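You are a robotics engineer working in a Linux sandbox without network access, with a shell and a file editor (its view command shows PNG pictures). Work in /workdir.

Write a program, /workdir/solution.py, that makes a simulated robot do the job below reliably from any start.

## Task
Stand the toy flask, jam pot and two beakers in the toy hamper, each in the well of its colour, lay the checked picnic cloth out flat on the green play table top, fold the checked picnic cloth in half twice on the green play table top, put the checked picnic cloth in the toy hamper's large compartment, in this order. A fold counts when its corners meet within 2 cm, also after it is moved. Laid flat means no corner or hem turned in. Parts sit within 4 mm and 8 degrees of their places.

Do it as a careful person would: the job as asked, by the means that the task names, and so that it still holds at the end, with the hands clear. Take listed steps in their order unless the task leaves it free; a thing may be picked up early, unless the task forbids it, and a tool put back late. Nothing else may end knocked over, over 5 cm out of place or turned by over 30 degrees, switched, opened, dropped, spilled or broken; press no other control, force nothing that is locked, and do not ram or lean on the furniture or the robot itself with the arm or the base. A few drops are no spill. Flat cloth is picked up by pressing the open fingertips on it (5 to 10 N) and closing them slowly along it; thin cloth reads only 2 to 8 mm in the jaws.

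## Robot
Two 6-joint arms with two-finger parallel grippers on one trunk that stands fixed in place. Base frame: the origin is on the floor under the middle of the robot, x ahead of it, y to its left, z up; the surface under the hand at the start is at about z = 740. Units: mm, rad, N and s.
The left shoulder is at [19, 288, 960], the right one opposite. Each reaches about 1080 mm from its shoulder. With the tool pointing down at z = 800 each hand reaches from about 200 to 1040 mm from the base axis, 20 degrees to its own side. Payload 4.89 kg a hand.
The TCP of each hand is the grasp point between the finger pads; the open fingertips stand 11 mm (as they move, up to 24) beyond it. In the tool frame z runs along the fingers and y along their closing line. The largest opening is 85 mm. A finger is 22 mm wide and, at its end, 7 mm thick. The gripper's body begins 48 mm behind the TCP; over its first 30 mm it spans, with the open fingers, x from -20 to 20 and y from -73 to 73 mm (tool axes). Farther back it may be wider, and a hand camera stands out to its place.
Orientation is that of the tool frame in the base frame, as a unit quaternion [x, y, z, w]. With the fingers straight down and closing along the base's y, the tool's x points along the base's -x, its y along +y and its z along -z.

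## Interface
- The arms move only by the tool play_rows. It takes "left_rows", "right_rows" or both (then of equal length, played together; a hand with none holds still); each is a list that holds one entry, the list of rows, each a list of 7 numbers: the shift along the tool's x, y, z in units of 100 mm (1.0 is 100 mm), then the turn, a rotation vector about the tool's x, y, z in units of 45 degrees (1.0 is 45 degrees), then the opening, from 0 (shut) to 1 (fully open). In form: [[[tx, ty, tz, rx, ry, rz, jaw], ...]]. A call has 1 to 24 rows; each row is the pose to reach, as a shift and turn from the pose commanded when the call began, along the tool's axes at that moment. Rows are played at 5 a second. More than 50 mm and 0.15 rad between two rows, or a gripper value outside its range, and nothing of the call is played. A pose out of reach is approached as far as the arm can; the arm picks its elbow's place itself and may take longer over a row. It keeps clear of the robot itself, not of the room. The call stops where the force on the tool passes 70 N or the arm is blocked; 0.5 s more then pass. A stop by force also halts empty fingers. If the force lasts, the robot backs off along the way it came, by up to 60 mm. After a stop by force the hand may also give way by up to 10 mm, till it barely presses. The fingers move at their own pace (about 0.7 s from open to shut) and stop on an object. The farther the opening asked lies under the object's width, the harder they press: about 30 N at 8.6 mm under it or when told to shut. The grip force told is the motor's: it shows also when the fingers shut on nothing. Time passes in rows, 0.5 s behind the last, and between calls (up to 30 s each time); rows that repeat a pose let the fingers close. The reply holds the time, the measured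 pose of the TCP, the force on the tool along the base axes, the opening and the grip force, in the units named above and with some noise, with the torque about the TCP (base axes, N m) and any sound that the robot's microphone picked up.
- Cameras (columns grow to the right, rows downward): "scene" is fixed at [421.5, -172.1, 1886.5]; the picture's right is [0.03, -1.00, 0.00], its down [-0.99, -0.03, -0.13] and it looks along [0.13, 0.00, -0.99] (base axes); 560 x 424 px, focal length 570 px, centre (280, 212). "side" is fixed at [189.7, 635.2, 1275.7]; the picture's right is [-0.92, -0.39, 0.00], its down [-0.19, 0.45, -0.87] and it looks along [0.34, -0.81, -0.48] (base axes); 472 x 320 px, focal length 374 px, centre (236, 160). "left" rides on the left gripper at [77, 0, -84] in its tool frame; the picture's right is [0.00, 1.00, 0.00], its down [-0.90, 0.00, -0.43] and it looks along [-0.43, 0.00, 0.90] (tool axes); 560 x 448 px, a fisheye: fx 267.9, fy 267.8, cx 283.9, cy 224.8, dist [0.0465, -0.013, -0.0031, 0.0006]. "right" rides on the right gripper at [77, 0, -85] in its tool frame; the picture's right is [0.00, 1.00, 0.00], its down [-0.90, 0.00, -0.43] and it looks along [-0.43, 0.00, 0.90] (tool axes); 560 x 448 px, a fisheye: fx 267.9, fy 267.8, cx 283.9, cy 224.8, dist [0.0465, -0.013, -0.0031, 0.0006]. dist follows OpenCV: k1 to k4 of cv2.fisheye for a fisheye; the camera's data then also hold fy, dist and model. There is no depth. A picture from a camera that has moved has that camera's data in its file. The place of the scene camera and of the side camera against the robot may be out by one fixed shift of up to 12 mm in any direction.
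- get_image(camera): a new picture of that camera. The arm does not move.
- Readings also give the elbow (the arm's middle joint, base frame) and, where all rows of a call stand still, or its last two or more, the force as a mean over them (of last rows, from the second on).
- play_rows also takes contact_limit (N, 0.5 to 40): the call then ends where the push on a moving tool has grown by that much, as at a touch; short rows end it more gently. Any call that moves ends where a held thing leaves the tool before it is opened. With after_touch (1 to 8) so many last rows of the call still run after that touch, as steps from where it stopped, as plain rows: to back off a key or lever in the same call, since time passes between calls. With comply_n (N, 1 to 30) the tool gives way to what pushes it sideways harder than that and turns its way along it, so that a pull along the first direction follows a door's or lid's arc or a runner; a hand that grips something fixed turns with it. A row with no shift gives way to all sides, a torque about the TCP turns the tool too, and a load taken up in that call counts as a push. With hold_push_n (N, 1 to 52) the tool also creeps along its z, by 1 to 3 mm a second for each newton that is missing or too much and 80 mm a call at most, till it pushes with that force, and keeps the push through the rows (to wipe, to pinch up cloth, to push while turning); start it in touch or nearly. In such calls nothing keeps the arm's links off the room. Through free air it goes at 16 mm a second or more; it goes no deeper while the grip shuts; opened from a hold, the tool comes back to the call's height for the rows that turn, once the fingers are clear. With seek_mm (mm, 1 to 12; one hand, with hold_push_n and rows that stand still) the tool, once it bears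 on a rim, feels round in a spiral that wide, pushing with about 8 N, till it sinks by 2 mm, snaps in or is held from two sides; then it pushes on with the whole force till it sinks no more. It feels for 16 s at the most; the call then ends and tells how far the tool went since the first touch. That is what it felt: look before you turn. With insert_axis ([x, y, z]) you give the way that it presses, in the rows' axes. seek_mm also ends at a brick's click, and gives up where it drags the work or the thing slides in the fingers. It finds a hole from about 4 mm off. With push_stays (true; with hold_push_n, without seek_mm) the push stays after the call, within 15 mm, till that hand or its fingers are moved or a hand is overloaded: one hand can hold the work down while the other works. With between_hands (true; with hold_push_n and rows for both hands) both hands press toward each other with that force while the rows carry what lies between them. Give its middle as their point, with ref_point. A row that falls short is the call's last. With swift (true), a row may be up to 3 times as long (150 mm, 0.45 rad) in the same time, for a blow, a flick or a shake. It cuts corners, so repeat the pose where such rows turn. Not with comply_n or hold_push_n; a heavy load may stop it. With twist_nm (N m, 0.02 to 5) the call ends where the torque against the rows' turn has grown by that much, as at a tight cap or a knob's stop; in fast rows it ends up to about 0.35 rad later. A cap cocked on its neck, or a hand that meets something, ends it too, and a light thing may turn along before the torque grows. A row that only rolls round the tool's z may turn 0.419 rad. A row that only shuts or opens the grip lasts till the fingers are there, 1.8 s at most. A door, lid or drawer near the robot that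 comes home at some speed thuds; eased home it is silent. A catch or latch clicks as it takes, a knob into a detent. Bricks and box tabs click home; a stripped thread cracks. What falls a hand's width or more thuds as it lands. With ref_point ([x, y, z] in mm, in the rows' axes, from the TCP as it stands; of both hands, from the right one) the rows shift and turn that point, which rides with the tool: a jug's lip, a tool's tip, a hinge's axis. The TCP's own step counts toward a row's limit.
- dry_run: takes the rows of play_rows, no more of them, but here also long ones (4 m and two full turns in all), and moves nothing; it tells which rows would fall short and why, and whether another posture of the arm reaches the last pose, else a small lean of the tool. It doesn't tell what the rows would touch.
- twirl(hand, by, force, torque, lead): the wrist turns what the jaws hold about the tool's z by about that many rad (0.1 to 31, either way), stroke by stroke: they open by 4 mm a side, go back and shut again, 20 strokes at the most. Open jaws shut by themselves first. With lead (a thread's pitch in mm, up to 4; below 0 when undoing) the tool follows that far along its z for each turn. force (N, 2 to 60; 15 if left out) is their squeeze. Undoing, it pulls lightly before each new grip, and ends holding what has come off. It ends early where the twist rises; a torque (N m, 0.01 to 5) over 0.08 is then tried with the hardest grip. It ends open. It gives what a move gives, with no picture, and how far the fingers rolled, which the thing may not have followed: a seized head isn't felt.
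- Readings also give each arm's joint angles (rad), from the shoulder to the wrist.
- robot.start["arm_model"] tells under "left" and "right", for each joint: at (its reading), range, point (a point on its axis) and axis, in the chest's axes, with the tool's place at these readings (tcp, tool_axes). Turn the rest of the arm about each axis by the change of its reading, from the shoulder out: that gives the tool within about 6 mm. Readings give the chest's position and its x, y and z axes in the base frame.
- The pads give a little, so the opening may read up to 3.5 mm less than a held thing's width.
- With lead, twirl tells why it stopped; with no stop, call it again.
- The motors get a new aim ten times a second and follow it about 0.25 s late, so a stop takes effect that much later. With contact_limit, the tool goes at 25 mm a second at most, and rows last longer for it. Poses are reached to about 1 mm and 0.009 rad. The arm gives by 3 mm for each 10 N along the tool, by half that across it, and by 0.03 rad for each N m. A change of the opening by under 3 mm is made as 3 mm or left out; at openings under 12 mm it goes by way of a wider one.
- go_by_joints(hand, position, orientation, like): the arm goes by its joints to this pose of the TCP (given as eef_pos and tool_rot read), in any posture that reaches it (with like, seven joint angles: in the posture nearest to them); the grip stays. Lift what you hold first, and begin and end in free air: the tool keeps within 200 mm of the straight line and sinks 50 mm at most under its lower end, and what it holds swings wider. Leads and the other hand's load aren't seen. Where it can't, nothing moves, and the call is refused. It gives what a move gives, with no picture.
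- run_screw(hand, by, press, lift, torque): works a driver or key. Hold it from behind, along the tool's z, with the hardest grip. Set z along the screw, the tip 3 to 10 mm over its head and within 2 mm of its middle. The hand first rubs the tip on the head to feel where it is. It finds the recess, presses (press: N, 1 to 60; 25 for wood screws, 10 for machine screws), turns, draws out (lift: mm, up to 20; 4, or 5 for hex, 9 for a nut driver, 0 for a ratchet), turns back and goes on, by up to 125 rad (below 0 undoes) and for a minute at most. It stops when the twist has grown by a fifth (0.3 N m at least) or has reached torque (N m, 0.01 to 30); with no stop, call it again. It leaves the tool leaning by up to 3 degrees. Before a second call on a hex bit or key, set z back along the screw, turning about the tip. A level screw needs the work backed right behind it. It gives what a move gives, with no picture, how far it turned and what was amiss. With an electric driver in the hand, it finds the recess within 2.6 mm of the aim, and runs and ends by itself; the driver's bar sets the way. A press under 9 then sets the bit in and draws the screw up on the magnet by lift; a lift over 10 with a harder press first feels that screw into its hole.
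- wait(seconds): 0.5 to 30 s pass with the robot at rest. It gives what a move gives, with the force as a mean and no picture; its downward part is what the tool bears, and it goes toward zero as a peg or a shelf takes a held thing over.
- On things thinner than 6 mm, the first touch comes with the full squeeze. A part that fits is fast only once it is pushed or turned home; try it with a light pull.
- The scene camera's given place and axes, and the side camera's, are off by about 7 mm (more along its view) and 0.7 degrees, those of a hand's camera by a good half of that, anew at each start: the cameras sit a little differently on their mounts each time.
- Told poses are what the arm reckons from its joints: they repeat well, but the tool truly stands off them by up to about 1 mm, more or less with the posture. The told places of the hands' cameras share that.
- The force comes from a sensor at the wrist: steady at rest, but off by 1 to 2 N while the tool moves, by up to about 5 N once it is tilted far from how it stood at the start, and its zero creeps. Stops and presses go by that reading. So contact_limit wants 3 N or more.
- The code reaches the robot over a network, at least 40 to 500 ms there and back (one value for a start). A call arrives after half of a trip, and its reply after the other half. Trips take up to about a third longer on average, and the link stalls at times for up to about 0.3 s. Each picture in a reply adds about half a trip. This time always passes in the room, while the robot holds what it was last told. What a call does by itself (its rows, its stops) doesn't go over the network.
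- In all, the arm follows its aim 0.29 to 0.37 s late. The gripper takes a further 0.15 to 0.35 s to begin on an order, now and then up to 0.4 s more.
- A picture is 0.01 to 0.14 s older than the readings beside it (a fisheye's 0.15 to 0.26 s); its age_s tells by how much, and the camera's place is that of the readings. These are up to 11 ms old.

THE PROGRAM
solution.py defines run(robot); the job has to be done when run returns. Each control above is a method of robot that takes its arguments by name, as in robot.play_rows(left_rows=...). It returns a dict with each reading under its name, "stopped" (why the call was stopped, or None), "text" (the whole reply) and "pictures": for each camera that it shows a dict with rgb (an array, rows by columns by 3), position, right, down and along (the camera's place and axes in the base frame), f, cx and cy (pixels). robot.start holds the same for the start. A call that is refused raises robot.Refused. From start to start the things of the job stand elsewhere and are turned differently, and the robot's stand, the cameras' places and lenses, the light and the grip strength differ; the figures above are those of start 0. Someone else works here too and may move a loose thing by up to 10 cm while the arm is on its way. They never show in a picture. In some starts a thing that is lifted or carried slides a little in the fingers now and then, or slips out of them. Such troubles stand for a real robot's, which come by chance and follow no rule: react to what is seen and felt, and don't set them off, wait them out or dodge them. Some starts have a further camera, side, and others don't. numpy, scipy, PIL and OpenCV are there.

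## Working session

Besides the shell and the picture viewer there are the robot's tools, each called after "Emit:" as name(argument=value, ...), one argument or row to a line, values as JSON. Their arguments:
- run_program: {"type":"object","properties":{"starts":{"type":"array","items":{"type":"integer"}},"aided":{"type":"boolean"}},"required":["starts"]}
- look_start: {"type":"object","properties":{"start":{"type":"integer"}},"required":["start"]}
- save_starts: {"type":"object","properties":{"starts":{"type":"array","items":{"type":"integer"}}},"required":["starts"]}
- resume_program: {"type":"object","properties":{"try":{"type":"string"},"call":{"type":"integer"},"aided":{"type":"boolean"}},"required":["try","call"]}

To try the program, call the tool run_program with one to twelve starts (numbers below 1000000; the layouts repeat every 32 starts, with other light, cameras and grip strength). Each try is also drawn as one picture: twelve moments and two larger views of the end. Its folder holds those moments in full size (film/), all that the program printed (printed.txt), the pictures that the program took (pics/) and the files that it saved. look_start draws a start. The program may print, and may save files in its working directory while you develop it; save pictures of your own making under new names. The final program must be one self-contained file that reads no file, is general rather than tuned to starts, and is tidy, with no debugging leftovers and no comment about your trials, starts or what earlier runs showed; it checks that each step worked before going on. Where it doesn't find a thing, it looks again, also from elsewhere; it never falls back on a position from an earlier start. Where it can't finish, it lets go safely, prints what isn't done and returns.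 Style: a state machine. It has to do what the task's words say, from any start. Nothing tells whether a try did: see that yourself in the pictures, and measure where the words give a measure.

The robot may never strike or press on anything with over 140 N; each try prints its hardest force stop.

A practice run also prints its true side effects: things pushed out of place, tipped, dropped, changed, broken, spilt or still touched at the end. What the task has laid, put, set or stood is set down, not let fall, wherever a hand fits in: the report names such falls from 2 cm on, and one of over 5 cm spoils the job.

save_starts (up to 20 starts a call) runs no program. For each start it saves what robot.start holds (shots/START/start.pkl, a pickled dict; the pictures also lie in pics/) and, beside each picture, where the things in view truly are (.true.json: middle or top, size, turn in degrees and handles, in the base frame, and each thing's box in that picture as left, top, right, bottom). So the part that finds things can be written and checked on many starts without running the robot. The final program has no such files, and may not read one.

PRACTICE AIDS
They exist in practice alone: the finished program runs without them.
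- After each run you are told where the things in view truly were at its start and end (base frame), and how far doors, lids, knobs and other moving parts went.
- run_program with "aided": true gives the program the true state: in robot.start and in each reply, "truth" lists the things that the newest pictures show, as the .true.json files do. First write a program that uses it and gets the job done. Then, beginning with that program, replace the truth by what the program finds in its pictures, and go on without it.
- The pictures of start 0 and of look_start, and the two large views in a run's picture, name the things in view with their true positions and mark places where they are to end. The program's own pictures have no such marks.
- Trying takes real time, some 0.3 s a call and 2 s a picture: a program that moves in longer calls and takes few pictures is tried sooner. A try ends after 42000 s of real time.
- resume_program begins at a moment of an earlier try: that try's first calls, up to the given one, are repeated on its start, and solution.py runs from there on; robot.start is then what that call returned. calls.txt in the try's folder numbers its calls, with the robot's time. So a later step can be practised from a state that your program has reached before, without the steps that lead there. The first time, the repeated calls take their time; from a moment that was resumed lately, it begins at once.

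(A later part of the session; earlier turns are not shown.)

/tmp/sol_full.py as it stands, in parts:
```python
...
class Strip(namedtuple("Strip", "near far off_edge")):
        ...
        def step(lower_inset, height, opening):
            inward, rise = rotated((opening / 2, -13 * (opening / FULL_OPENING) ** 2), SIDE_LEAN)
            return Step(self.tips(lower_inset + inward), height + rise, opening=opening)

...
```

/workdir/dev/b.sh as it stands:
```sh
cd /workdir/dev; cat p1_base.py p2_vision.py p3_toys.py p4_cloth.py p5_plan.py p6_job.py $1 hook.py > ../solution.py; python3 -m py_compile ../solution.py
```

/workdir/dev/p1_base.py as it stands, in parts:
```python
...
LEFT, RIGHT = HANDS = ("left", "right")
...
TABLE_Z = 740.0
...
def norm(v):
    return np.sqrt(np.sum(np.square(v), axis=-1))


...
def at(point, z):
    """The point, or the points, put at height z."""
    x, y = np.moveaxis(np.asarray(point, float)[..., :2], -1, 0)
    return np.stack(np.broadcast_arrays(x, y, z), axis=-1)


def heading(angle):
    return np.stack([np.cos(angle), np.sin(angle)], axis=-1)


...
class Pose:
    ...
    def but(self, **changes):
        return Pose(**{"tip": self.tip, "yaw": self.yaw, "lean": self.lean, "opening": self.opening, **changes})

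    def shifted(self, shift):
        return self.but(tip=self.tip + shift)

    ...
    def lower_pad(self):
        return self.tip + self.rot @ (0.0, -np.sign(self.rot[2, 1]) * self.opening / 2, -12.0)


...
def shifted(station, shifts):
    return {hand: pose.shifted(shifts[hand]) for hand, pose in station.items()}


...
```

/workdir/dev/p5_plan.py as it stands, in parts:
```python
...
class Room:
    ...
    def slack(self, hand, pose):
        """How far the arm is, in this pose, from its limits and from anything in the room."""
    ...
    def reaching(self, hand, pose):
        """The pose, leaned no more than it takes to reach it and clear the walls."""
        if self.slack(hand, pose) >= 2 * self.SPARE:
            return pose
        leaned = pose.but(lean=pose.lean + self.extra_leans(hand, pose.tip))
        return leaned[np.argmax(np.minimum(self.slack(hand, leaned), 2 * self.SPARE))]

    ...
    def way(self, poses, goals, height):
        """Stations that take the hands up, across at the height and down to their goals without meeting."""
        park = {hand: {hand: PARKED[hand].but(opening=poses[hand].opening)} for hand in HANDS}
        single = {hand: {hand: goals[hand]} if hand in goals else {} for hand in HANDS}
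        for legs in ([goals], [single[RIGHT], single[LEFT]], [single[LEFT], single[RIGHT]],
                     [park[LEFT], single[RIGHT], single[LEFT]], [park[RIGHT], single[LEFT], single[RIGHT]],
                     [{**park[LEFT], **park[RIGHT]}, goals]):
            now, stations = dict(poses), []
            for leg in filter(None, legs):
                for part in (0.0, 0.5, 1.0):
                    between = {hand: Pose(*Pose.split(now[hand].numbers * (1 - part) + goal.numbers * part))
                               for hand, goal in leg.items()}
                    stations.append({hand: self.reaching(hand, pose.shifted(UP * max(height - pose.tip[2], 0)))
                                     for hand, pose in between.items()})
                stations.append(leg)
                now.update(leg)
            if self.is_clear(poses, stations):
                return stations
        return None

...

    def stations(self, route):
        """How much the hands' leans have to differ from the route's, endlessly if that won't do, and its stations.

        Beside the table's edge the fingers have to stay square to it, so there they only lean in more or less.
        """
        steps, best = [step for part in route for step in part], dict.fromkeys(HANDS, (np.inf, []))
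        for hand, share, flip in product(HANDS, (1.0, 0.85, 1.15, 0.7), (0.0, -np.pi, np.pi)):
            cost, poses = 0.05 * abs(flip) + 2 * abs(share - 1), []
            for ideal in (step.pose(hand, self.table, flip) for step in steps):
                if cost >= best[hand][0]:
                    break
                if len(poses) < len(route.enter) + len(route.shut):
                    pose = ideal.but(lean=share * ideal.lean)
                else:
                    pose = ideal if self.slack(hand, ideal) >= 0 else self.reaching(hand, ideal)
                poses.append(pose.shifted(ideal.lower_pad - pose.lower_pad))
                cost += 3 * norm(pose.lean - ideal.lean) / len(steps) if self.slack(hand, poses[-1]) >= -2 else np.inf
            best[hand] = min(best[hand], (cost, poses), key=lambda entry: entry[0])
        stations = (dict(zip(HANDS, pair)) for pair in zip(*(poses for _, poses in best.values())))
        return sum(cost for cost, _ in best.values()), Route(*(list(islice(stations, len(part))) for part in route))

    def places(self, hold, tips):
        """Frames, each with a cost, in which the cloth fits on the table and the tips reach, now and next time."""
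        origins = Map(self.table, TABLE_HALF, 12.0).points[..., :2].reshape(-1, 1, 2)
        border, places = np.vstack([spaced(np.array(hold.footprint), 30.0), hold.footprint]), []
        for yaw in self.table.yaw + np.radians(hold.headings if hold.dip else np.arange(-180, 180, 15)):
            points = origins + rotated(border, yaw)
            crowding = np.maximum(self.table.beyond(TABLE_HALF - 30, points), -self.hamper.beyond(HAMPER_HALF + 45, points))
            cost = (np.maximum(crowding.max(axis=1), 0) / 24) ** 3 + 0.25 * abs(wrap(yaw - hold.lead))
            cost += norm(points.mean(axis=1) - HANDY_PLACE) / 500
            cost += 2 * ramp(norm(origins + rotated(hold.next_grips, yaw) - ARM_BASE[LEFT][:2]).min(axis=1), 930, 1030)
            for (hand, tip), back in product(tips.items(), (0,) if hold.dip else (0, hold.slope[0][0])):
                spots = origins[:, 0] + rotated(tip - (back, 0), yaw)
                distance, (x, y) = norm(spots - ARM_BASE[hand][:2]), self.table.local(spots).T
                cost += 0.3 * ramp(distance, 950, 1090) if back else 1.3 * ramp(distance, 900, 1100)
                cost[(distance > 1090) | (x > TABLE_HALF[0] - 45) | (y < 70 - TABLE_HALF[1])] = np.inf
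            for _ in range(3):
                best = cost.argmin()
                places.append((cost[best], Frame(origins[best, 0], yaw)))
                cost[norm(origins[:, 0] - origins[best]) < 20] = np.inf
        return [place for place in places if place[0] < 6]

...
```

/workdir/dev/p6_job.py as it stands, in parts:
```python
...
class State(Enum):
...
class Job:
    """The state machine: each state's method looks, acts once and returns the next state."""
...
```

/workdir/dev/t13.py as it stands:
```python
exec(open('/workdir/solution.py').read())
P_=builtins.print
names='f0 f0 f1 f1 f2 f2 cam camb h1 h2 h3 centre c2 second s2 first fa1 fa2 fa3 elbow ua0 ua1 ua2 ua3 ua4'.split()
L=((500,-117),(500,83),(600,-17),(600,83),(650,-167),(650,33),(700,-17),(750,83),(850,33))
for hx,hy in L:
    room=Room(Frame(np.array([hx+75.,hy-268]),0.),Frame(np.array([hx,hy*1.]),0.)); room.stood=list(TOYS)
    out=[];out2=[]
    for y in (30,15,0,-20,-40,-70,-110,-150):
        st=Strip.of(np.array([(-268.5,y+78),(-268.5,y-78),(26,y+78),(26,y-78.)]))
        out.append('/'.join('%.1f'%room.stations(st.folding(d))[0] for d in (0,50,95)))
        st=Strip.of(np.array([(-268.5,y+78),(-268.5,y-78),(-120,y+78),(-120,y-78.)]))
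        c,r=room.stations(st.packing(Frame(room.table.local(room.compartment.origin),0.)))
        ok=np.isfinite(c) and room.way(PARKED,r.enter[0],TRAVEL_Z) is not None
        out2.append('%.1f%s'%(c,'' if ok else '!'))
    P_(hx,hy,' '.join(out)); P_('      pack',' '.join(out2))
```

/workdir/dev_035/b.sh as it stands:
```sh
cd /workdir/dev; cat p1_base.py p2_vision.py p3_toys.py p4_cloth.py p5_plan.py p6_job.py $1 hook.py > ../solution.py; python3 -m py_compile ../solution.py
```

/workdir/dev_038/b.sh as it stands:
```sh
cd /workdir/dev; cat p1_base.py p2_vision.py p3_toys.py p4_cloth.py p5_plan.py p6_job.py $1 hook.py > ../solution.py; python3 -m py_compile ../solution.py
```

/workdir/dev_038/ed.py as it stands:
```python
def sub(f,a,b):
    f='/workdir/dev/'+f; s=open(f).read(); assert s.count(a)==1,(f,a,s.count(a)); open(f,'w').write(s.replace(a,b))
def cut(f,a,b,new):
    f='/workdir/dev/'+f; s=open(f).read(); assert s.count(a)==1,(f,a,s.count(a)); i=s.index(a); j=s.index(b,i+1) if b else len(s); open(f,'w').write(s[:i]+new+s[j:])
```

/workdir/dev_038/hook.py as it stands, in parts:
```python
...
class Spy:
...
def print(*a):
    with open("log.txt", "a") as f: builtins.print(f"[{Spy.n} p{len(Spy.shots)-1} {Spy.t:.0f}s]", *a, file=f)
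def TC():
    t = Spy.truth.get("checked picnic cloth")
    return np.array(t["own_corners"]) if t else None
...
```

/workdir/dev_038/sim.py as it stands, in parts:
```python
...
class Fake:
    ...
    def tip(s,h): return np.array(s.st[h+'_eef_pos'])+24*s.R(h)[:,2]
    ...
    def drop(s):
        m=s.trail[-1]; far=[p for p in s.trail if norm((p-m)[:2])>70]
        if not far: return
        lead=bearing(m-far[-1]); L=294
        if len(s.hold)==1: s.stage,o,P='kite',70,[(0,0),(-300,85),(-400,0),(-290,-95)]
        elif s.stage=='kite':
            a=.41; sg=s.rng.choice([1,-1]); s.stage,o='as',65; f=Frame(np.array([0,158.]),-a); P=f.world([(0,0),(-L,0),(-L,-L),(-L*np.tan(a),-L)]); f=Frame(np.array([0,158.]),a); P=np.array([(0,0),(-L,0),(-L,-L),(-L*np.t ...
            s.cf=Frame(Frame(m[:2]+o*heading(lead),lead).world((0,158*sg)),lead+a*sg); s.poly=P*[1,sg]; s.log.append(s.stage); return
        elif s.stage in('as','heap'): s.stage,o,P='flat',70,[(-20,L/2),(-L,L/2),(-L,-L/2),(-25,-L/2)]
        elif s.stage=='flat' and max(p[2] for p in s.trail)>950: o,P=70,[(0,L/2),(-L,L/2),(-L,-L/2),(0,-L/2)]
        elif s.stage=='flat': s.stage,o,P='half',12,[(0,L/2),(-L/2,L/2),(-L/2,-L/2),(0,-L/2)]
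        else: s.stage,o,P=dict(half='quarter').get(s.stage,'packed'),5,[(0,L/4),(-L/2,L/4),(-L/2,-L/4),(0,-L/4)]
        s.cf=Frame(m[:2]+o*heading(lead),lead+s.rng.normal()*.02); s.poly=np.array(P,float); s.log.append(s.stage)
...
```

```bash
cd /workdir/dev; cat > ed4.py <<'EOF'
from ed import *
cut('p5_plan.py', "    def stations(self, route):", "        stations = (dict(zip", '''    def stations(self, route):
        """How much the hands' leans have to differ from the route's, endlessly if that won't do, and its stations.

        A hand keeps one lean while it scoops, and its lower finger passes the table's edge where the route has it.
        """
        steps, best = [step for part in route for step in part], dict.fromkeys(HANDS, (np.inf, []))
        ahead = heading(self.table.yaw)
        for hand, back, share, flip in product(HANDS, (0.0, 0.15, 0.25, 0.35), (1.0, 0.85, 0.7), (0.0, -np.pi, np.pi)):
            cost, poses = 0.05 * abs(flip) + 1.5 * (1 - share) + back, []
            for ideal in (step.pose(hand, self.table, flip) for step in steps):
                if cost >= best[hand][0]:
                    break
                if len(poses) < len(route.enter) + len(route.shut):
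                    pose = ideal.but(lean=share * ideal.lean - back * ahead)
                    shift = at(-1.3 * back * max(TABLE_Z + 8 - ideal.lower_pad[2], 0) * ahead, 0)
                else:
                    pose, shift = ideal if self.slack(hand, ideal) >= 0 else self.reaching(hand, ideal), 0
                poses.append(pose.shifted(ideal.lower_pad - pose.lower_pad + shift))
                cost += 2 * norm(pose.lean - ideal.lean) / len(steps) if self.slack(hand, poses[-1]) >= -2 else np.inf
            best[hand] = min(best[hand], (cost, poses), key=lambda entry: entry[0])
''')
sub('p5_plan.py', """        for legs in ([goals], [single[RIGHT], single[LEFT]], [single[LEFT], single[RIGHT]],
                     [park[LEFT], single[RIGHT], single[LEFT]], [park[RIGHT], single[LEFT], single[RIGHT]],
                     [{**park[LEFT], **park[RIGHT]}, goals]):
""", """        orders = ([goals], [single[RIGHT], single[LEFT]], [single[LEFT], single[RIGHT]],
                  [park[LEFT], single[RIGHT], single[LEFT]], [park[RIGHT], single[LEFT], single[RIGHT]],
                  [{**park[LEFT], **park[RIGHT]}, goals])
        for legs, level in product(orders, (height, height + 70)):
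""")
sub('p5_plan.py', "UP * max(height - pose.tip[2], 0)", "UP * max(level - pose.tip[2], 0)")
EOF
python3 ed4.py; cd ..; sh dev/b.sh; cd dev; (python3 t13.py > /tmp/s1.txt &) ; timeout 100 python3 sim.py -v 14 > /tmp/s2.txt; cat /tmp/s1.txt; ls -t /tmp/s[0-9]*/log.txt | head -1 | xargs grep -v -e == -e opened -e pinched -e shaken -e laid -e beside | sed -n 22,50p | cut -c1-200
```

```text
500 -117 0.6/0.7/0.7 0.9/1.0/1.1 0.9/1.0/1.0 0.9/0.9/0.9 0.9/0.9/0.9 1.0/0.9/0.9 0.8/0.7/0.7 1.5/1.5/1.5
      pack 0.9 0.7 0.7 0.7 0.7! 0.7! 0.4! 0.8!
500 83 1.3/1.3/1.4 1.2/1.3/1.3 1.2/1.2/1.3 1.2/1.3/1.3 1.2/1.3/1.3 1.4/1.4/inf inf/inf/inf inf/inf/inf
      pack 1.0 1.0 1.0 1.3 0.9 0.9! inf! inf!
600 -17 0.3/0.3/0.3 0.2/0.2/0.3 0.2/0.2/0.3 0.5/0.5/0.5 0.6/0.6/0.6 0.8/0.8/0.7 1.3/1.3/1.2 1.7/1.7/1.7
      pack 0.0 0.0 0.0 0.3 0.4 0.4 0.8 0.8
600 83 0.3/0.3/0.3 0.3/0.3/0.3 0.3/0.3/0.3 0.3/0.3/0.3 0.5/0.4/0.4 0.9/0.9/0.9 1.4/1.5/inf inf/inf/inf
      pack 0.0 0.0 0.0 0.0 0.0 0.4 0.8 inf!
650 -167 inf/0.3/0.3 inf/0.2/0.2 inf/0.6/0.6 1.0/0.9/0.9 inf/0.9/0.9 inf/1.1/1.0 inf/inf/inf inf/inf/inf
      pack 0.0 0.3 0.3 0.7 0.7 0.7 0.4 1.1
650 33 0.3/0.3/0.3 0.3/0.2/0.3 0.3/0.3/0.3 0.3/0.2/0.2 0.4/0.3/0.3 0.9/0.8/0.8 1.4/1.3/1.3 inf/inf/inf
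      pack 0.0 0.0 0.0 0.0 0.0 0.4 0.8 inf!
700 -17 0.3/0.3/0.3 0.2/0.2/0.3 0.2/0.2/0.3 0.3/0.2/0.2 0.3/0.3/0.3 0.8/0.8/0.8 1.4/1.3/1.3 inf/inf/inf
      pack 0.0 0.0 0.0 0.0 0.0 0.1! 0.8 inf!
750 83 0.3/0.3/0.3 0.3/0.3/0.3 0.3/0.4/0.4 0.4/0.5/0.5 0.8/0.8/0.8 inf/1.3/1.2 inf/inf/inf inf/inf/inf
      pack 0.0 0.0 0.0 0.0 0.4 0.8 inf! inf!
850 33 inf/inf/inf inf/inf/inf inf/inf/inf inf/0.4/0.3 inf/inf/0.8 inf/inf/1.3 inf/inf/inf inf/inf/inf
      pack 0.0 0.0 0.0 0.0 0.4 0.8 inf! inf!
[60 p25 84s] SEE  share 0.22 True [125. 158. 157. 117.] unev 14.2
[60 p25 84s] CHOSE [('?', 89, 1.0)] d 0 merit 0.6 cost 1.2 swing 2.4 lead 119 out [45] of [('?', 1.0), ('?', 0.0), ('?', 0.0), ('?', 0.0), ('?', 0.0), ('?', 0.0)]
[75 p26 134s] SEE  share 0.44 True [383. 172. 383. 172.] unev 138.7
[75 p26 134s] CHOSE [('?', 32, 0.0), ('?', 126, 0.0)] d 309 merit 0.9 cost 3.5 swing -0.2 lead -179 out [56, -73] of [('?', 0.0), ('?', 0.0), ('?', 0.0), ('?', 0.0)]
[85 p26 169s] stretched True 261 336 [2.0, 2.0]
[94 p27 193s] SEE  share 0.81 True [297. 297. 297. 297.] unev 117.8
[94 p27 193s] CHOSE [('?', 90, 1.0), ('?', 115, 0.1)] d 267 merit 1.4 cost 2.5 swing -0.4 lead 0 out [-88, 1] of [('?', 0.2), ('?', 1.0), ('?', 0.2), ('?', 0.1)]
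[101 p27 217s] stretched True 237 336 [2.0, 2.0]
[106 p27 229s] TIGHT [-10.  84.] [763.3 -82.7 748.2  -1.6  -0.    0.2  13. ] [ 777.8 -318.5  748.2    0.     0.2    0.    13. ]
[111 p28 244s] SEE  share 0.29 True [274. 303. 274. 303.] unev 208.1
[111 p28 244s] CHOSE [('?', 88, 0.9)] d 0 merit 0.8 cost 1.1 swing 1.4 lead 119 out [45] of [('?', 0.0), ('?', 0.9), ('?', 1.0), ('?', 1.0), ('?', 1.0)]
[126 p29 293s] SEE  share 0.44 True [384. 171. 384. 171.] unev 137.2
[126 p29 293s] CHOSE [('?', 31, 0.0), ('?', 124, 0.0)] d 310 merit 0.9 cost 3.2 swing 1.3 lead -90 out [57, -73] of [('?', 0.0), ('?', 0.0), ('?', 0.0), ('?', 0.0)]
[137 p29 330s] stretched True 237 336 [2.0, 2.0]
[147 p30 360s] SEE  share 0.81 True [293. 298. 293. 298.] unev 114.8
[147 p30 360s] CHOSE [('?', 89, 1.0)] d 0 merit 0.8 cost 1.2 swing -2.5 lead 149 out [-45] of [('?', 0.0), ('?', 1.0), ('?', 1.0), ('?', 0.4)]
[160 p31 406s] SEE  share 0.44 True [383. 171. 383. 171.] unev 137.7
[160 p31 406s] CHOSE [('?', 33, 0.0), ('?', 125, 0.0)] d 311 merit 0.9 cost 3.3 swing 0.8 lead -90 out [56, -73] of [('?', 0.0), ('?', 0.0), ('?', 0.0), ('?', 0.0)]
[170 p31 439s] stretched True 240 336 [2.0, 2.0]
[179 p32 465s] SEE  share 0.39 False [198. 370. 198. 370.] unev 125.6
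[181 p33 467s] SEE  share 0.43 True [200. 386. 200. 386.] unev 121.0
[181 p33 467s] CHOSE [('?', 60, 0.0), ('?', 120, 0.0)] d 310 merit 0.5 cost 5.4 swing 0.0 lead -89 out [55, -57] of [('?', 0.0), ('?', 0.2), ('?', 1.0), ('?', 0.1), ('?', 0.3), ('?', 0.0)]
[191 p33 498s] stretched True 231 336 [2.0, 2.0]
[200 p34 522s] SEE  share 0.35 True [278. 298. 278. 298.] unev 188.2
[200 p34 522s] CHOSE [('?', 85, 1.0), ('?', 92, 1.0)] d 296 merit 1.5 cost 5.0 swing -1.6 lead -179 out [92, -89] of [('?', 0.0), ('?', 1.0), ('?', 1.0), ('?', 1.0), ('?', 0.8)]
[216 p35 577s] SEE  share 1.04 True [295. 294. 296. 295.] unev 4.0
[222 p37 594s] pulled ['?', '?'] 292 16 30 [(13.3, 0.5), (8.0, 0.0)]
[225 p38 602s] SEE  share 1.15 True [295. 322. 303. 321.] unev 5.3
[231 p40 619s] pulled ['?', '?'] 297 40 29 [(13.3, 0.5), (8.0, 0.0)]
```

```bash
cd /workdir/dev; cat > ed5.py <<'EOF'
from ed import *
sub('p5_plan.py', """        for yaw in self.table.yaw + np.radians(hold.headings""", """        border = np.vstack([border, border.mean(axis=0)])
        for yaw in self.table.yaw + np.radians(hold.headings""")
EOF
python3 ed5.py; cd ..; sh dev/b.sh; cd dev; (python3 sim.py 24 2 15 4 > /tmp/s1.txt 2>&1 &) ; timeout 150 python3 sim.py -v 14 > /tmp/s2.txt;  grep -v -e == -e opened -e pinched -e shaken -e laid -e beside /tmp/s2.txt | sed -n 22,50p | cut -c1-200; sleep 45; cat /tmp/s1.txt
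```

```text
[60 p25 84s] SEE  share 0.22 True [125. 158. 157. 117.] unev 14.2
[60 p25 84s] CHOSE [('?', 89, 1.0)] d 0 merit 0.6 cost 1.2 swing 2.4 lead 119 out [45] of [('?', 1.0), ('?', 0.0), ('?', 0.0), ('?', 0.0), ('?', 0.0), ('?', 0.0)]
[75 p26 134s] SEE  share 0.44 True [383. 172. 383. 172.] unev 138.7
[75 p26 134s] CHOSE [('?', 32, 0.0), ('?', 126, 0.0)] d 309 merit 0.9 cost 3.5 swing -0.2 lead -179 out [56, -73] of [('?', 0.0), ('?', 0.0), ('?', 0.0), ('?', 0.0)]
[85 p26 169s] stretched True 261 336 [2.0, 2.0]
[94 p27 193s] SEE  share 0.81 True [297. 297. 297. 297.] unev 117.8
[94 p27 193s] CHOSE [('?', 90, 1.0), ('?', 115, 0.1)] d 267 merit 1.1 cost 4.1 swing -0.4 lead 0 out [-88, 1] of [('?', 0.2), ('?', 1.0), ('?', 0.2), ('?', 0.1)]
[102 p27 219s] stretched True 237 336 [2.0, 2.0]
[113 p28 248s] SEE  share 0.97 True [295. 271. 296. 276.] unev 2.3
[118 p30 263s] pulled ['?', '?'] 274 16 0 [(9.1, 0.1), (8.0, 0.0)]
[121 p31 270s] SEE  share 1.00 True [295. 272. 296. 292.] unev 2.7
[123 p32 272s] CHOSE [('?', 91, 1.0), ('?', 87, 1.0)] d 295 merit 2.1 cost 4.9 swing -0.1 lead -180 out [87, -93] of [('?', 1.0), ('?', 1.0), ('?', 1.0), ('?', 1.0)]
[125 p33 278s] TIGHT [-5. 56.] [ 581.1 -359.7  746.1    0.     0.1    0.     2. ] [ 598.2 -561.7  745.     0.    -0.     0.     2. ]
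[126 p33 285s] TIGHT [-6. 56.] [ 581.1 -359.7  750.1    0.     0.1    0.     2. ] [ 598.2 -561.7  749.     0.    -0.     0.     2. ]
[136 p34 314s] SEE  share 1.04 True [294. 295. 295. 295.] unev 2.8
[142 p36 331s] pulled ['?', '?'] 294 40 30 [(13.3, 0.5), (8.0, 0.0)]
[145 p37 339s] SEE  share 1.15 True [320. 303. 322. 295.] unev 3.0
[151 p39 356s] pulled ['?', '?'] 296 70 30 [(13.3, 0.5), (8.0, 0.0)]
[154 p40 363s] SEE  share 1.25 True [346. 308. 346. 296.] unev 3.1
[156 p41 365s] CHOSE [('?', 94, 1.0), ('?', 89, 1.0)] d 294 merit 1.5 cost 7.3 swing 0.0 lead -180 out [0, 0] of [('?', 1.0), ('?', 1.0), ('?', 1.0), ('?', 1.0)]
[169 p43 408s] SEE  share 1.04 True [295. 295. 295. 296.] unev 2.6
[171 p44 410s] plan cost 2.5 swing -0.0 lead 0 [ 642.8 -449. ] end leans [0.3, 0.0]
[181 p46 442s] SEE  share 0.53 True [147. 294. 148. 294.] unev 1.9
[183 p47 444s] edge [ 474.9 -435. ] overhang [-32.3 -32.6] None
[183 p47 444s] slide [-90.9  15. ] [-52.8 -33.2] -1.57 ['0 0 0 0 0 0', '3 2 1 1 1 2']
[190 p49 472s] SEE  share 0.53 True [147. 294. 148. 295.] unev 2.2
[192 p50 474s] edge [ 474.8 -435. ] overhang [-11.1 -12.1] None
[192 p50 474s] slide [-122.1   16.1] [31.1  0. ] 0.01 ['2 1', '0 1']
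[199 p52 496s] SEE  share 0.53 False [293. 149. 295. 148.] unev 3.3
24 [ 500 -117] kite as flat half quarter packed 545s cpu28 [-1. 12.] costs 0.9@150 2.2@0 3.1@-165 2.2@0 []
2 [500  83] kite as flat half quarter packed 511s cpu29 [ 1. 18.] costs 0.5@135 1.5@0 2.6@-90 0.3@0 []
```

```bash
cd /workdir/dev; cat /tmp/s1.txt | tail -2; tail -1 /tmp/s2.txt | cut -c1-200; sed -i "s/s.stage,o,P='flat',70,/s.stage,o,P='flat',40,/; s/>950: o,P=70,/>950: o,P=22,/" sim.py; cat > lim.py <<'EOF'

def _see(self, plain=Job.see_cloth):
    state = plain(self)
    if state in (State.LAY_FLAT, State.SMOOTH) and Spy.t > (1100 if state is State.LAY_FLAT else 1150) or Spy.t > 1450: return State.DONE
    return state
Job.see_cloth = _see
def _folded(self, cloth, folds, plain=Job.is_folded):
    ok, c = plain(self, cloth, folds), TC()
    if folds == 2 and c is not None:
        spread = norm(c[:, None] - c).max(); print("SPREAD %.0f" % spread, ok)
        return ok and spread < 20
    return ok
Job.is_folded = _folded
EOF
cd ..; sh dev/b.sh lim.py
```

```text
24 [ 500 -117] kite as flat half quarter packed 545s cpu28 [-1. 12.] costs 0.9@150 2.2@0 3.1@-165 2.2@0 []
2 [500  83] kite as flat half quarter packed 511s cpu29 [ 1. 18.] costs 0.5@135 1.5@0 2.6@-90 0.3@0 []
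14 [ 650 -167] kite as flat flat flat half quarter packed 649s cpu38 [-6. 23.] costs 1.2@119 3.5@-179 4.1@0 4.9@-180 7.3@-180 2.5@0 ['-5. 56.] [ 581.1 -359.7  746.1    0.     0.1    0.     2. ] [ 598.
```

Emit:
run_program(
  starts=[56,34,46,47,36,37,44,41,52,38,53,40],
  aided=true,
)

```text
start 56: the program ran to its end; ended at 649 s after 289 calls; force stops 0; side effects: none; picture: runs/039_start56/film.png
truly, at the start (base frame, mm): toy flask middle [355.0, -280.0, 781.0], turned -99.0 degrees; toy beaker middle [560.0, -306.0, 765.0], turned -76.0 degrees; toy beaker middle [471.0, -333.0, 765.0], turned -63.0 degrees; toy jam pot middle [665.0, -337.0, 764.0], turned 173.0 degrees; checked picnic cloth middle [465.0, -483.0, 762.0], its own corners [[388.0, -485.0, 741.0], [413.0, -385.0, 741.0], [447.0, -454.0, 755.0], [470.0, -566.0, 741.0]], 21% lying open; green play table top top [575.0, -385.0, 740.0], turned 90.0 degrees; toy hamper's large compartment top [532.0, -117.0, 744.0], turned 90.0 degrees; toy hamper middle [500.0, -117.0, 755.0], turned -90.0 degrees
truly, at the end (base frame, mm): toy flask middle [402.0, -45.0, 785.0], turned -102.0 degrees; toy beaker middle [403.0, -93.0, 769.0], turned -79.0 degrees; toy beaker middle [403.0, -142.0, 769.0], turned -65.0 degrees; toy jam pot middle [404.0, -189.0, 768.0], turned 174.0 degrees; checked picnic cloth middle [520.0, -111.0, 747.0], its own corners [[445.0, -49.0, 746.0], [450.0, -50.0, 752.0], [454.0, -61.0, 749.0], [444.0, -49.0, 745.0]], 25% lying open; green play table top top [575.0, -385.0, 740.0], turned 90.0 degrees; toy hamper's large compartment top [531.0, -117.0, 744.0], turned 90.0 degrees; small yellow t-shirt middle [427.0, 370.0, 762.0], its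 own corners (two of the hem, then the upper outer ends) [[376.0, 347.0, 743.0], [431.0, 376.0, 742.0], [459.0, 308.0, 741.0], [383.0, 485.0, 741.0]], the middle of its top edge [472.0, 405.0, 742.0], 22% lying open; toy hamper middle [500.0, -117.0, 755.0], turned -90.0 degrees; folded purple t-shirt middle [410.0, 780.0, 750.0], turned -91.0 degrees

start 34: the program ran to its end; ended at 1156 s after 473 calls; force stops 0; side effects: none; picture: runs/039_start34/film.png
truly, at the start (base frame, mm): toy flask middle [683.0, -126.0, 781.0], turned 132.0 degrees; toy beaker middle [592.0, -90.0, 765.0], turned 163.0 degrees; toy beaker middle [381.0, -67.0, 765.0], turned 7.0 degrees; toy jam pot middle [479.0, -95.0, 764.0], turned 16.0 degrees; checked picnic cloth middle [496.0, -244.0, 761.0], its own corners [[430.0, -256.0, 741.0], [406.0, -186.0, 741.0], [459.0, -204.0, 774.0], [534.0, -340.0, 741.0]], 20% lying open; green play table top top [575.0, -185.0, 740.0], turned 90.0 degrees; toy hamper's large compartment top [531.0, 83.0, 744.0], turned 90.0 degrees; toy hamper middle [500.0, 83.0, 755.0], turned -90.0 degrees
truly, at the end (base frame, mm): toy flask middle [402.0, 153.0, 785.0], turned 128.0 degrees; toy beaker middle [402.0, 106.0, 769.0], turned 165.0 degrees; toy beaker middle [402.0, 58.0, 769.0], turned 3.0 degrees; toy jam pot middle [403.0, 9.0, 768.0], turned 9.0 degrees; checked picnic cloth middle [526.0, -185.0, 744.0], its own corners [[603.0, -115.0, 741.0], [598.0, -121.0, 741.0], [585.0, -113.0, 746.0], [580.0, -110.0, 744.0]], 26% lying open; green play table top top [575.0, -185.0, 740.0], turned 90.0 degrees; toy hamper's large compartment top [531.0, 82.0, 744.0], turned 90.0 degrees; small yellow t-shirt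 middle [427.0, 570.0, 762.0], its own corners (two of the hem, then the upper outer ends) [[376.0, 547.0, 743.0], [431.0, 576.0, 742.0], [459.0, 508.0, 741.0], [383.0, 685.0, 741.0]], the middle of its top edge [472.0, 605.0, 742.0], 22% lying open; toy hamper middle [500.0, 82.0, 755.0], turned -90.0 degrees

start 46: the program ran to its end; ended at 1117 s after 411 calls; force stops 0; side effects: none; picture: runs/039_start46/film.png
truly, at the start (base frame, mm): toy flask middle [778.0, -351.0, 781.0], turned -124.0 degrees; toy beaker middle [708.0, -382.0, 765.0], turned 151.0 degrees; toy beaker middle [571.0, -341.0, 765.0], turned -112.0 degrees; toy jam pot middle [662.0, -319.0, 764.0], turned -85.0 degrees; checked picnic cloth middle [654.0, -569.0, 761.0], its own corners [[583.0, -607.0, 741.0], [551.0, -518.0, 741.0], [624.0, -523.0, 744.0], [755.0, -648.0, 743.0]], 27% lying open; green play table top top [725.0, -435.0, 740.0], turned 90.0 degrees; toy hamper's large compartment top [682.0, -167.0, 744.0], turned 90.0 degrees; toy hamper middle [650.0, -167.0, 755.0], turned -90.0 degrees
truly, at the end (base frame, mm): toy flask middle [554.0, -95.0, 785.0], turned -120.0 degrees; toy beaker middle [553.0, -142.0, 769.0], turned 144.0 degrees; toy beaker middle [553.0, -190.0, 769.0], turned -113.0 degrees; toy jam pot middle [553.0, -239.0, 768.0], turned -85.0 degrees; checked picnic cloth middle [581.0, -479.0, 747.0], its own corners [[704.0, -545.0, 742.0], [533.0, -537.0, 741.0], [501.0, -297.0, 741.0], [702.0, -466.0, 754.0]], 49% lying open; green play table top top [725.0, -435.0, 740.0], turned 90.0 degrees; toy hamper's large compartment top [682.0, -166.0, 744.0], turned 90.0 degrees; small yellow t-shirt middle [577.0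, 320.0, 762.0], its own corners (two of the hem, then the upper outer ends) [[526.0, 297.0, 743.0], [581.0, 326.0, 742.0], [609.0, 258.0, 741.0], [533.0, 435.0, 741.0]], the middle of its top edge [622.0, 355.0, 742.0], 22% lying open; toy hamper middle [650.0, -166.0, 755.0], turned -90.0 degrees; folded teal t-shirt middle [550.0, 726.0, 771.0], turned -89.0 degrees; folded purple t-shirt middle [560.0, 730.0, 750.0], turned -91.0 degrees

start 47: the program ran to its end; ended at 723 s after 311 calls; force stops 0; side effects: picnic cloth on the floor; picture: runs/039_start47/film.png
truly, at the start (base frame, mm): toy flask middle [779.0, -178.0, 781.0], turned 133.0 degrees; toy beaker middle [973.0, -121.0, 765.0], turned 107.0 degrees; toy beaker middle [943.0, -181.0, 765.0], turned -150.0 degrees; toy jam pot middle [870.0, -194.0, 764.0], turned -39.0 degrees; checked picnic cloth middle [833.0, -321.0, 759.0], its own corners [[747.0, -332.0, 741.0], [777.0, -232.0, 741.0], [808.0, -249.0, 763.0], [948.0, -388.0, 743.0]], 30% lying open; green play table top top [925.0, -235.0, 740.0], turned 90.0 degrees; toy hamper's large compartment top [881.0, 33.0, 744.0], turned 90.0 degrees; toy hamper middle [850.0, 33.0, 755.0], turned -90.0 degrees
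truly, at the end (base frame, mm): toy flask middle [753.0, 104.0, 785.0], turned 135.0 degrees; toy beaker middle [753.0, 57.0, 769.0], turned 165.0 degrees; toy beaker middle [753.0, 9.0, 769.0], turned -93.0 degrees; toy jam pot middle [754.0, -40.0, 768.0], turned -33.0 degrees; checked picnic cloth middle [671.0, -292.0, 11.0], its own corners [[673.0, -296.0, 37.0], [722.0, -155.0, 1.0], [537.0, -293.0, 9.0], [734.0, -459.0, 3.0]], 44% lying open; green play table top top [925.0, -235.0, 740.0], turned 90.0 degrees; toy hamper's large compartment top [882.0, 33.0, 744.0], turned 90.0 degrees; small yellow t-shirt middle [776.0, 520.0, 762.0], its own corners (two of the hem, then the upper outer ends) [[726.0, 497.0, 743.0], [781.0, 526.0, 742.0], [809.0, 458.0, 741.0], [733.0, 635.0, 741.0]], the middle of its top edge [822.0, 555.0, 742.0], 22% lying open

start 36: the program ran to its end; ended at 1128 s after 482 calls; force stops 0; side effects: none; picture: runs/039_start36/film.png
truly, at the start (base frame, mm): toy flask middle [645.0, -123.0, 781.0], turned 75.0 degrees; toy beaker middle [862.0, -76.0, 765.0], turned -175.0 degrees; toy beaker middle [986.0, -96.0, 765.0], turned 81.0 degrees; toy jam pot middle [737.0, -74.0, 764.0], turned 153.0 degrees; checked picnic cloth middle [786.0, -278.0, 763.0], its own corners [[710.0, -275.0, 741.0], [728.0, -185.0, 741.0], [747.0, -225.0, 749.0], [876.0, -386.0, 748.0]], 23% lying open; green play table top top [875.0, -185.0, 740.0], turned 90.0 degrees; toy hamper's large compartment top [831.0, 83.0, 744.0], turned 90.0 degrees; toy hamper middle [800.0, 83.0, 755.0], turned -90.0 degrees
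truly, at the end (base frame, mm): toy flask middle [703.0, 155.0, 785.0], turned 69.0 degrees; toy beaker middle [702.0, 107.0, 769.0], turned -176.0 degrees; toy beaker middle [703.0, 59.0, 769.0], turned 129.0 degrees; toy jam pot middle [703.0, 11.0, 768.0], turned 157.0 degrees; checked picnic cloth middle [708.0, -183.0, 749.0], its own corners [[627.0, -73.0, 743.0], [640.0, -59.0, 744.0], [850.0, -231.0, 749.0], [820.0, -216.0, 744.0]], 41% lying open; green play table top top [875.0, -185.0, 740.0], turned 90.0 degrees; toy hamper's large compartment top [831.0, 83.0, 744.0], turned 90.0 degrees; small yellow t-shirt middle [726.0, 570.0, 762.0], its own corners (two of the hem, then the upper outer ends) [[676.0, 547.0, 743.0], [731.0, 576.0, 742.0], [759.0, 508.0, 741.0], [683.0, 685.0, 741.0]], the middle of its top edge [772.0, 605.0, 742.0], 22% lying open

start 37: the program ran to its end; ended at 965 s after 409 calls; force stops 0; side effects: none; picture: runs/039_start37/film.png
truly, at the start (base frame, mm): toy flask middle [610.0, -220.0, 781.0], turned 97.0 degrees; toy beaker middle [679.0, -183.0, 765.0], turned -143.0 degrees; toy beaker middle [774.0, -210.0, 765.0], turned -156.0 degrees; toy jam pot middle [841.0, -168.0, 764.0], turned -29.0 degrees; checked picnic cloth middle [818.0, -364.0, 762.0], its own corners [[751.0, -401.0, 741.0], [728.0, -313.0, 741.0], [784.0, -341.0, 744.0], [866.0, -443.0, 741.0]], 21% lying open; green play table top top [825.0, -285.0, 740.0], turned 90.0 degrees; toy hamper's large compartment top [782.0, -17.0, 744.0], turned 90.0 degrees; toy hamper middle [750.0, -17.0, 755.0], turned -90.0 degrees
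truly, at the end (base frame, mm): toy flask middle [653.0, 55.0, 785.0], turned 98.0 degrees; toy beaker middle [653.0, 7.0, 769.0], turned -142.0 degrees; toy beaker middle [653.0, -41.0, 769.0], turned -158.0 degrees; toy jam pot middle [653.0, -88.0, 768.0], turned -26.0 degrees; checked picnic cloth middle [776.0, -3.0, 747.0], its own corners [[706.0, 54.0, 752.0], [704.0, 60.0, 755.0], [703.0, 63.0, 751.0], [701.0, 62.0, 747.0]], 26% lying open; green play table top top [825.0, -285.0, 740.0], turned 90.0 degrees; toy hamper's large compartment top [782.0, -17.0, 744.0], turned 90.0 degrees; small yellow t-shirt middle [677.0, 470.0, 762.0], its own corners (two of the hem, then the upper outer ends) [[626.0, 447.0, 743.0], [681.0, 476.0, 742.0], [709.0, 408.0, 741.0], [633.0, 585.0, 741.0]], the middle of its top edge [722.0, 505.0, 742.0], 22% lying open

start 44: the program ran to its end; ended at 1153 s after 481 calls; force stops 0; side effects: none; picture: runs/039_start44/film.png
truly, at the start (base frame, mm): toy flask middle [558.0, -242.0, 781.0], turned 27.0 degrees; toy beaker middle [898.0, -214.0, 765.0], turned 152.0 degrees; toy beaker middle [836.0, -203.0, 765.0], turned -69.0 degrees; toy jam pot middle [698.0, -206.0, 764.0], turned -159.0 degrees; checked picnic cloth middle [706.0, -433.0, 760.0], its own corners [[630.0, -442.0, 741.0], [640.0, -353.0, 741.0], [670.0, -359.0, 742.0], [726.0, -537.0, 741.0]], 23% lying open; green play table top top [775.0, -285.0, 740.0], turned 90.0 degrees; toy hamper's large compartment top [732.0, -17.0, 744.0], turned 90.0 degrees; toy hamper middle [700.0, -17.0, 755.0], turned -90.0 degrees
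truly, at the end (base frame, mm): toy flask middle [603.0, 54.0, 785.0], turned 27.0 degrees; toy beaker middle [603.0, 7.0, 769.0], turned 114.0 degrees; toy beaker middle [603.0, -42.0, 769.0], turned -64.0 degrees; toy jam pot middle [603.0, -89.0, 768.0], turned -156.0 degrees; checked picnic cloth middle [719.0, -304.0, 743.0], its own corners [[585.0, -149.0, 748.0], [581.0, -444.0, 743.0], [821.0, -453.0, 741.0], [813.0, -172.0, 746.0]], 87% lying open; green play table top top [775.0, -285.0, 740.0], turned 90.0 degrees; toy hamper's large compartment top [732.0, -17.0, 744.0], turned 90.0 degrees; small yellow t-shirt middle [627.0, 470.0, 762.0], its own corners (two of the hem, then the upper outer ends) [[576.0, 447.0, 743.0], [631.0, 476.0, 742.0], [659.0, 408.0, 741.0], [583.0, 585.0, 741.0]], the middle of its top edge [672.0, 505.0, 742.0], 22% lying open

start 41: the program ran to its end; ended at 1145 s after 484 calls; force stops 0; side effects: none; picture: runs/039_start41/film.png
truly, at the start (base frame, mm): toy flask middle [670.0, -88.0, 781.0], turned -102.0 degrees; toy beaker middle [586.0, -127.0, 765.0], turned -43.0 degrees; toy beaker middle [732.0, -94.0, 765.0], turned -129.0 degrees; toy jam pot middle [867.0, -138.0, 764.0], turned 53.0 degrees; checked picnic cloth middle [725.0, -345.0, 762.0], its own corners [[641.0, -361.0, 741.0], [627.0, -273.0, 741.0], [698.0, -295.0, 741.0], [808.0, -406.0, 741.0]], 25% lying open; green play table top top [775.0, -185.0, 740.0], turned 90.0 degrees; toy hamper's large compartment top [731.0, 83.0, 744.0], turned 90.0 degrees; toy hamper middle [700.0, 83.0, 755.0], turned -90.0 degrees
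truly, at the end (base frame, mm): toy flask middle [603.0, 154.0, 785.0], turned -143.0 degrees; toy beaker middle [603.0, 106.0, 769.0], turned -39.0 degrees; toy beaker middle [603.0, 58.0, 769.0], turned -136.0 degrees; toy jam pot middle [603.0, 10.0, 768.0], turned 56.0 degrees; checked picnic cloth middle [702.0, -177.0, 742.0], its own corners [[798.0, -43.0, 741.0], [845.0, -324.0, 742.0], [558.0, -321.0, 742.0], [579.0, -43.0, 752.0]], 91% lying open; green play table top top [775.0, -185.0, 740.0], turned 90.0 degrees; toy hamper's large compartment top [731.0, 83.0, 744.0], turned 90.0 degrees; small yellow t-shirt middle [627.0, 570.0, 762.0], its own corners (two of the hem, then the upper outer ends) [[576.0, 547.0, 743.0], [631.0, 576.0, 742.0], [659.0, 508.0, 741.0], [583.0, 685.0, 741.0]], the middle of its top edge [672.0, 605.0, 742.0], 22% lying open

start 52: the program ran to its end; ended at 1246 s after 484 calls; force stops 0; side effects: none; picture: runs/039_start52/film.png
truly, at the start (base frame, mm): toy flask middle [853.0, -127.0, 781.0], turned -115.0 degrees; toy beaker middle [651.0, -120.0, 765.0], turned -17.0 degrees; toy beaker middle [762.0, -111.0, 765.0], turned -35.0 degrees; toy jam pot middle [933.0, -57.0, 764.0], turned -91.0 degrees; checked picnic cloth middle [688.0, -284.0, 764.0], its own corners [[614.0, -299.0, 741.0], [612.0, -212.0, 741.0], [645.0, -242.0, 747.0], [797.0, -362.0, 746.0]], 19% lying open; green play table top top [825.0, -185.0, 740.0], turned 90.0 degrees; toy hamper's large compartment top [781.0, 83.0, 744.0], turned 90.0 degrees; toy hamper middle [750.0, 83.0, 755.0], turned -90.0 degrees
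truly, at the end (base frame, mm): toy flask middle [652.0, 155.0, 785.0], turned -115.0 degrees; toy beaker middle [653.0, 108.0, 769.0], turned -17.0 degrees; toy beaker middle [653.0, 60.0, 769.0], turned -39.0 degrees; toy jam pot middle [654.0, 11.0, 768.0], turned -25.0 degrees; checked picnic cloth middle [777.0, -182.0, 745.0], its own corners [[853.0, -242.0, 744.0], [847.0, -258.0, 745.0], [852.0, -260.0, 741.0], [734.0, -146.0, 757.0]], 26% lying open; green play table top top [825.0, -185.0, 740.0], turned 90.0 degrees; toy hamper's large compartment top [782.0, 83.0, 744.0], turned 90.0 degrees; small yellow t-shirt middle [676.0, 570.0, 762.0], its own corners (two of the hem, then the upper outer ends) [[626.0, 547.0, 743.0], [681.0, 576.0, 742.0], [709.0, 508.0, 741.0], [633.0, 685.0, 741.0]], the middle of its top edge [722.0, 605.0, 742.0], 22% lying open

start 38: the program ran to its end; ended at 1119 s after 449 calls; force stops 0; side effects: none; picture: runs/039_start38/film.png
truly, at the start (base frame, mm): toy flask middle [820.0, -155.0, 781.0], turned 129.0 degrees; toy beaker middle [710.0, -192.0, 765.0], turned 161.0 degrees; toy beaker middle [889.0, -161.0, 765.0], turned 38.0 degrees; toy jam pot middle [727.0, -131.0, 764.0], turned 174.0 degrees; checked picnic cloth middle [730.0, -411.0, 761.0], its own corners [[656.0, -384.0, 741.0], [704.0, -308.0, 741.0], [729.0, -362.0, 741.0], [784.0, -532.0, 741.0]], 23% lying open; green play table top top [825.0, -235.0, 740.0], turned 90.0 degrees; toy hamper's large compartment top [781.0, 33.0, 744.0], turned 90.0 degrees; toy hamper middle [750.0, 33.0, 755.0], turned -90.0 degrees
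truly, at the end (base frame, mm): toy flask middle [653.0, 105.0, 785.0], turned 109.0 degrees; toy beaker middle [653.0, 57.0, 769.0], turned 165.0 degrees; toy beaker middle [653.0, 8.0, 769.0], turned 39.0 degrees; toy jam pot middle [653.0, -39.0, 768.0], turned 172.0 degrees; checked picnic cloth middle [788.0, -307.0, 742.0], its own corners [[949.0, -434.0, 748.0], [899.0, -162.0, 741.0], [626.0, -184.0, 745.0], [678.0, -453.0, 741.0]], 95% lying open; green play table top top [825.0, -235.0, 740.0], turned 90.0 degrees; toy hamper's large compartment top [782.0, 33.0, 744.0], turned 90.0 degrees; small yellow t-shirt middle [676.0, 520.0, 762.0], its own corners (two of the hem, then the upper outer ends) [[626.0, 497.0, 743.0], [681.0, 526.0, 742.0], [709.0, 458.0, 741.0], [633.0, 635.0, 741.0]], the middle of its top edge [722.0, 555.0, 742.0], 22% lying open

start 53: the program ran to its end; ended at 499 s after 237 calls; force stops 0; side effects: none; picture: runs/039_start53/film.png
truly, at the start (base frame, mm): toy flask middle [572.0, -76.0, 781.0], turned -140.0 degrees; toy beaker middle [775.0, -183.0, 765.0], turned -167.0 degrees; toy beaker middle [752.0, -115.0, 765.0], turned -17.0 degrees; toy jam pot middle [669.0, -59.0, 764.0], turned 19.0 degrees; checked picnic cloth middle [711.0, -320.0, 760.0], its own corners [[653.0, -365.0, 741.0], [622.0, -260.0, 741.0], [672.0, -302.0, 790.0], [804.0, -399.0, 744.0]], 24% lying open; green play table top top [725.0, -185.0, 740.0], turned 90.0 degrees; toy hamper's large compartment top [681.0, 83.0, 744.0], turned 90.0 degrees; toy hamper middle [650.0, 83.0, 755.0], turned -90.0 degrees
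truly, at the end (base frame, mm): toy flask middle [552.0, 154.0, 785.0], turned -141.0 degrees; toy beaker middle [553.0, 106.0, 769.0], turned -164.0 degrees; toy beaker middle [553.0, 58.0, 769.0], turned -19.0 degrees; toy jam pot middle [553.0, 11.0, 768.0], turned 21.0 degrees; checked picnic cloth middle [675.0, 82.0, 747.0], its own corners [[607.0, 6.0, 745.0], [612.0, 11.0, 749.0], [616.0, 11.0, 748.0], [603.0, 9.0, 750.0]], 27% lying open; green play table top top [725.0, -185.0, 740.0], turned 90.0 degrees; toy hamper's large compartment top [682.0, 83.0, 744.0], turned 90.0 degrees; small yellow t-shirt middle [577.0, 570.0, 762.0], its own corners (two of the hem, then the upper outer ends) [[526.0, 547.0, 743.0], [581.0, 576.0, 742.0], [609.0, 508.0, 741.0], [533.0, 685.0, 741.0]], the middle of its top edge [622.0, 605.0, 742.0], 22% lying open

start 40: the program ran to its end; ended at 1128 s after 488 calls; force stops 0; side effects: none; picture: runs/039_start40/film.png
truly, at the start (base frame, mm): toy flask middle [542.0, -133.0, 781.0], turned 133.0 degrees; toy beaker middle [696.0, -130.0, 765.0], turned -95.0 degrees; toy beaker middle [792.0, -92.0, 765.0], turned -42.0 degrees; toy jam pot middle [466.0, -136.0, 764.0], turned -172.0 degrees; checked picnic cloth middle [669.0, -260.0, 764.0], its own corners [[584.0, -264.0, 741.0], [601.0, -171.0, 741.0], [624.0, -217.0, 782.0], [763.0, -369.0, 743.0]], 22% lying open; green play table top top [675.0, -185.0, 740.0], turned 90.0 degrees; toy hamper's large compartment top [631.0, 83.0, 744.0], turned 90.0 degrees; toy hamper middle [600.0, 83.0, 755.0], turned -90.0 degrees
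truly, at the end (base frame, mm): toy flask middle [503.0, 155.0, 785.0], turned 135.0 degrees; toy beaker middle [502.0, 107.0, 769.0], turned -98.0 degrees; toy beaker middle [503.0, 59.0, 769.0], turned -46.0 degrees; toy jam pot middle [503.0, 11.0, 768.0], turned -175.0 degrees; checked picnic cloth middle [615.0, -219.0, 742.0], its own corners [[752.0, -61.0, 741.0], [481.0, -100.0, 751.0], [480.0, -372.0, 752.0], [767.0, -350.0, 743.0]], 96% lying open; green play table top top [675.0, -185.0, 740.0], turned 90.0 degrees; toy hamper's large compartment top [631.0, 83.0, 744.0], turned 90.0 degrees; small yellow t-shirt middle [526.0, 570.0, 762.0], its own corners (two of the hem, then the upper outer ends) [[476.0, 547.0, 743.0], [531.0, 576.0, 742.0], [559.0, 508.0, 741.0], [483.0, 685.0, 741.0]], the middle of its top edge [572.0, 605.0, 742.0], 22% lying open
```

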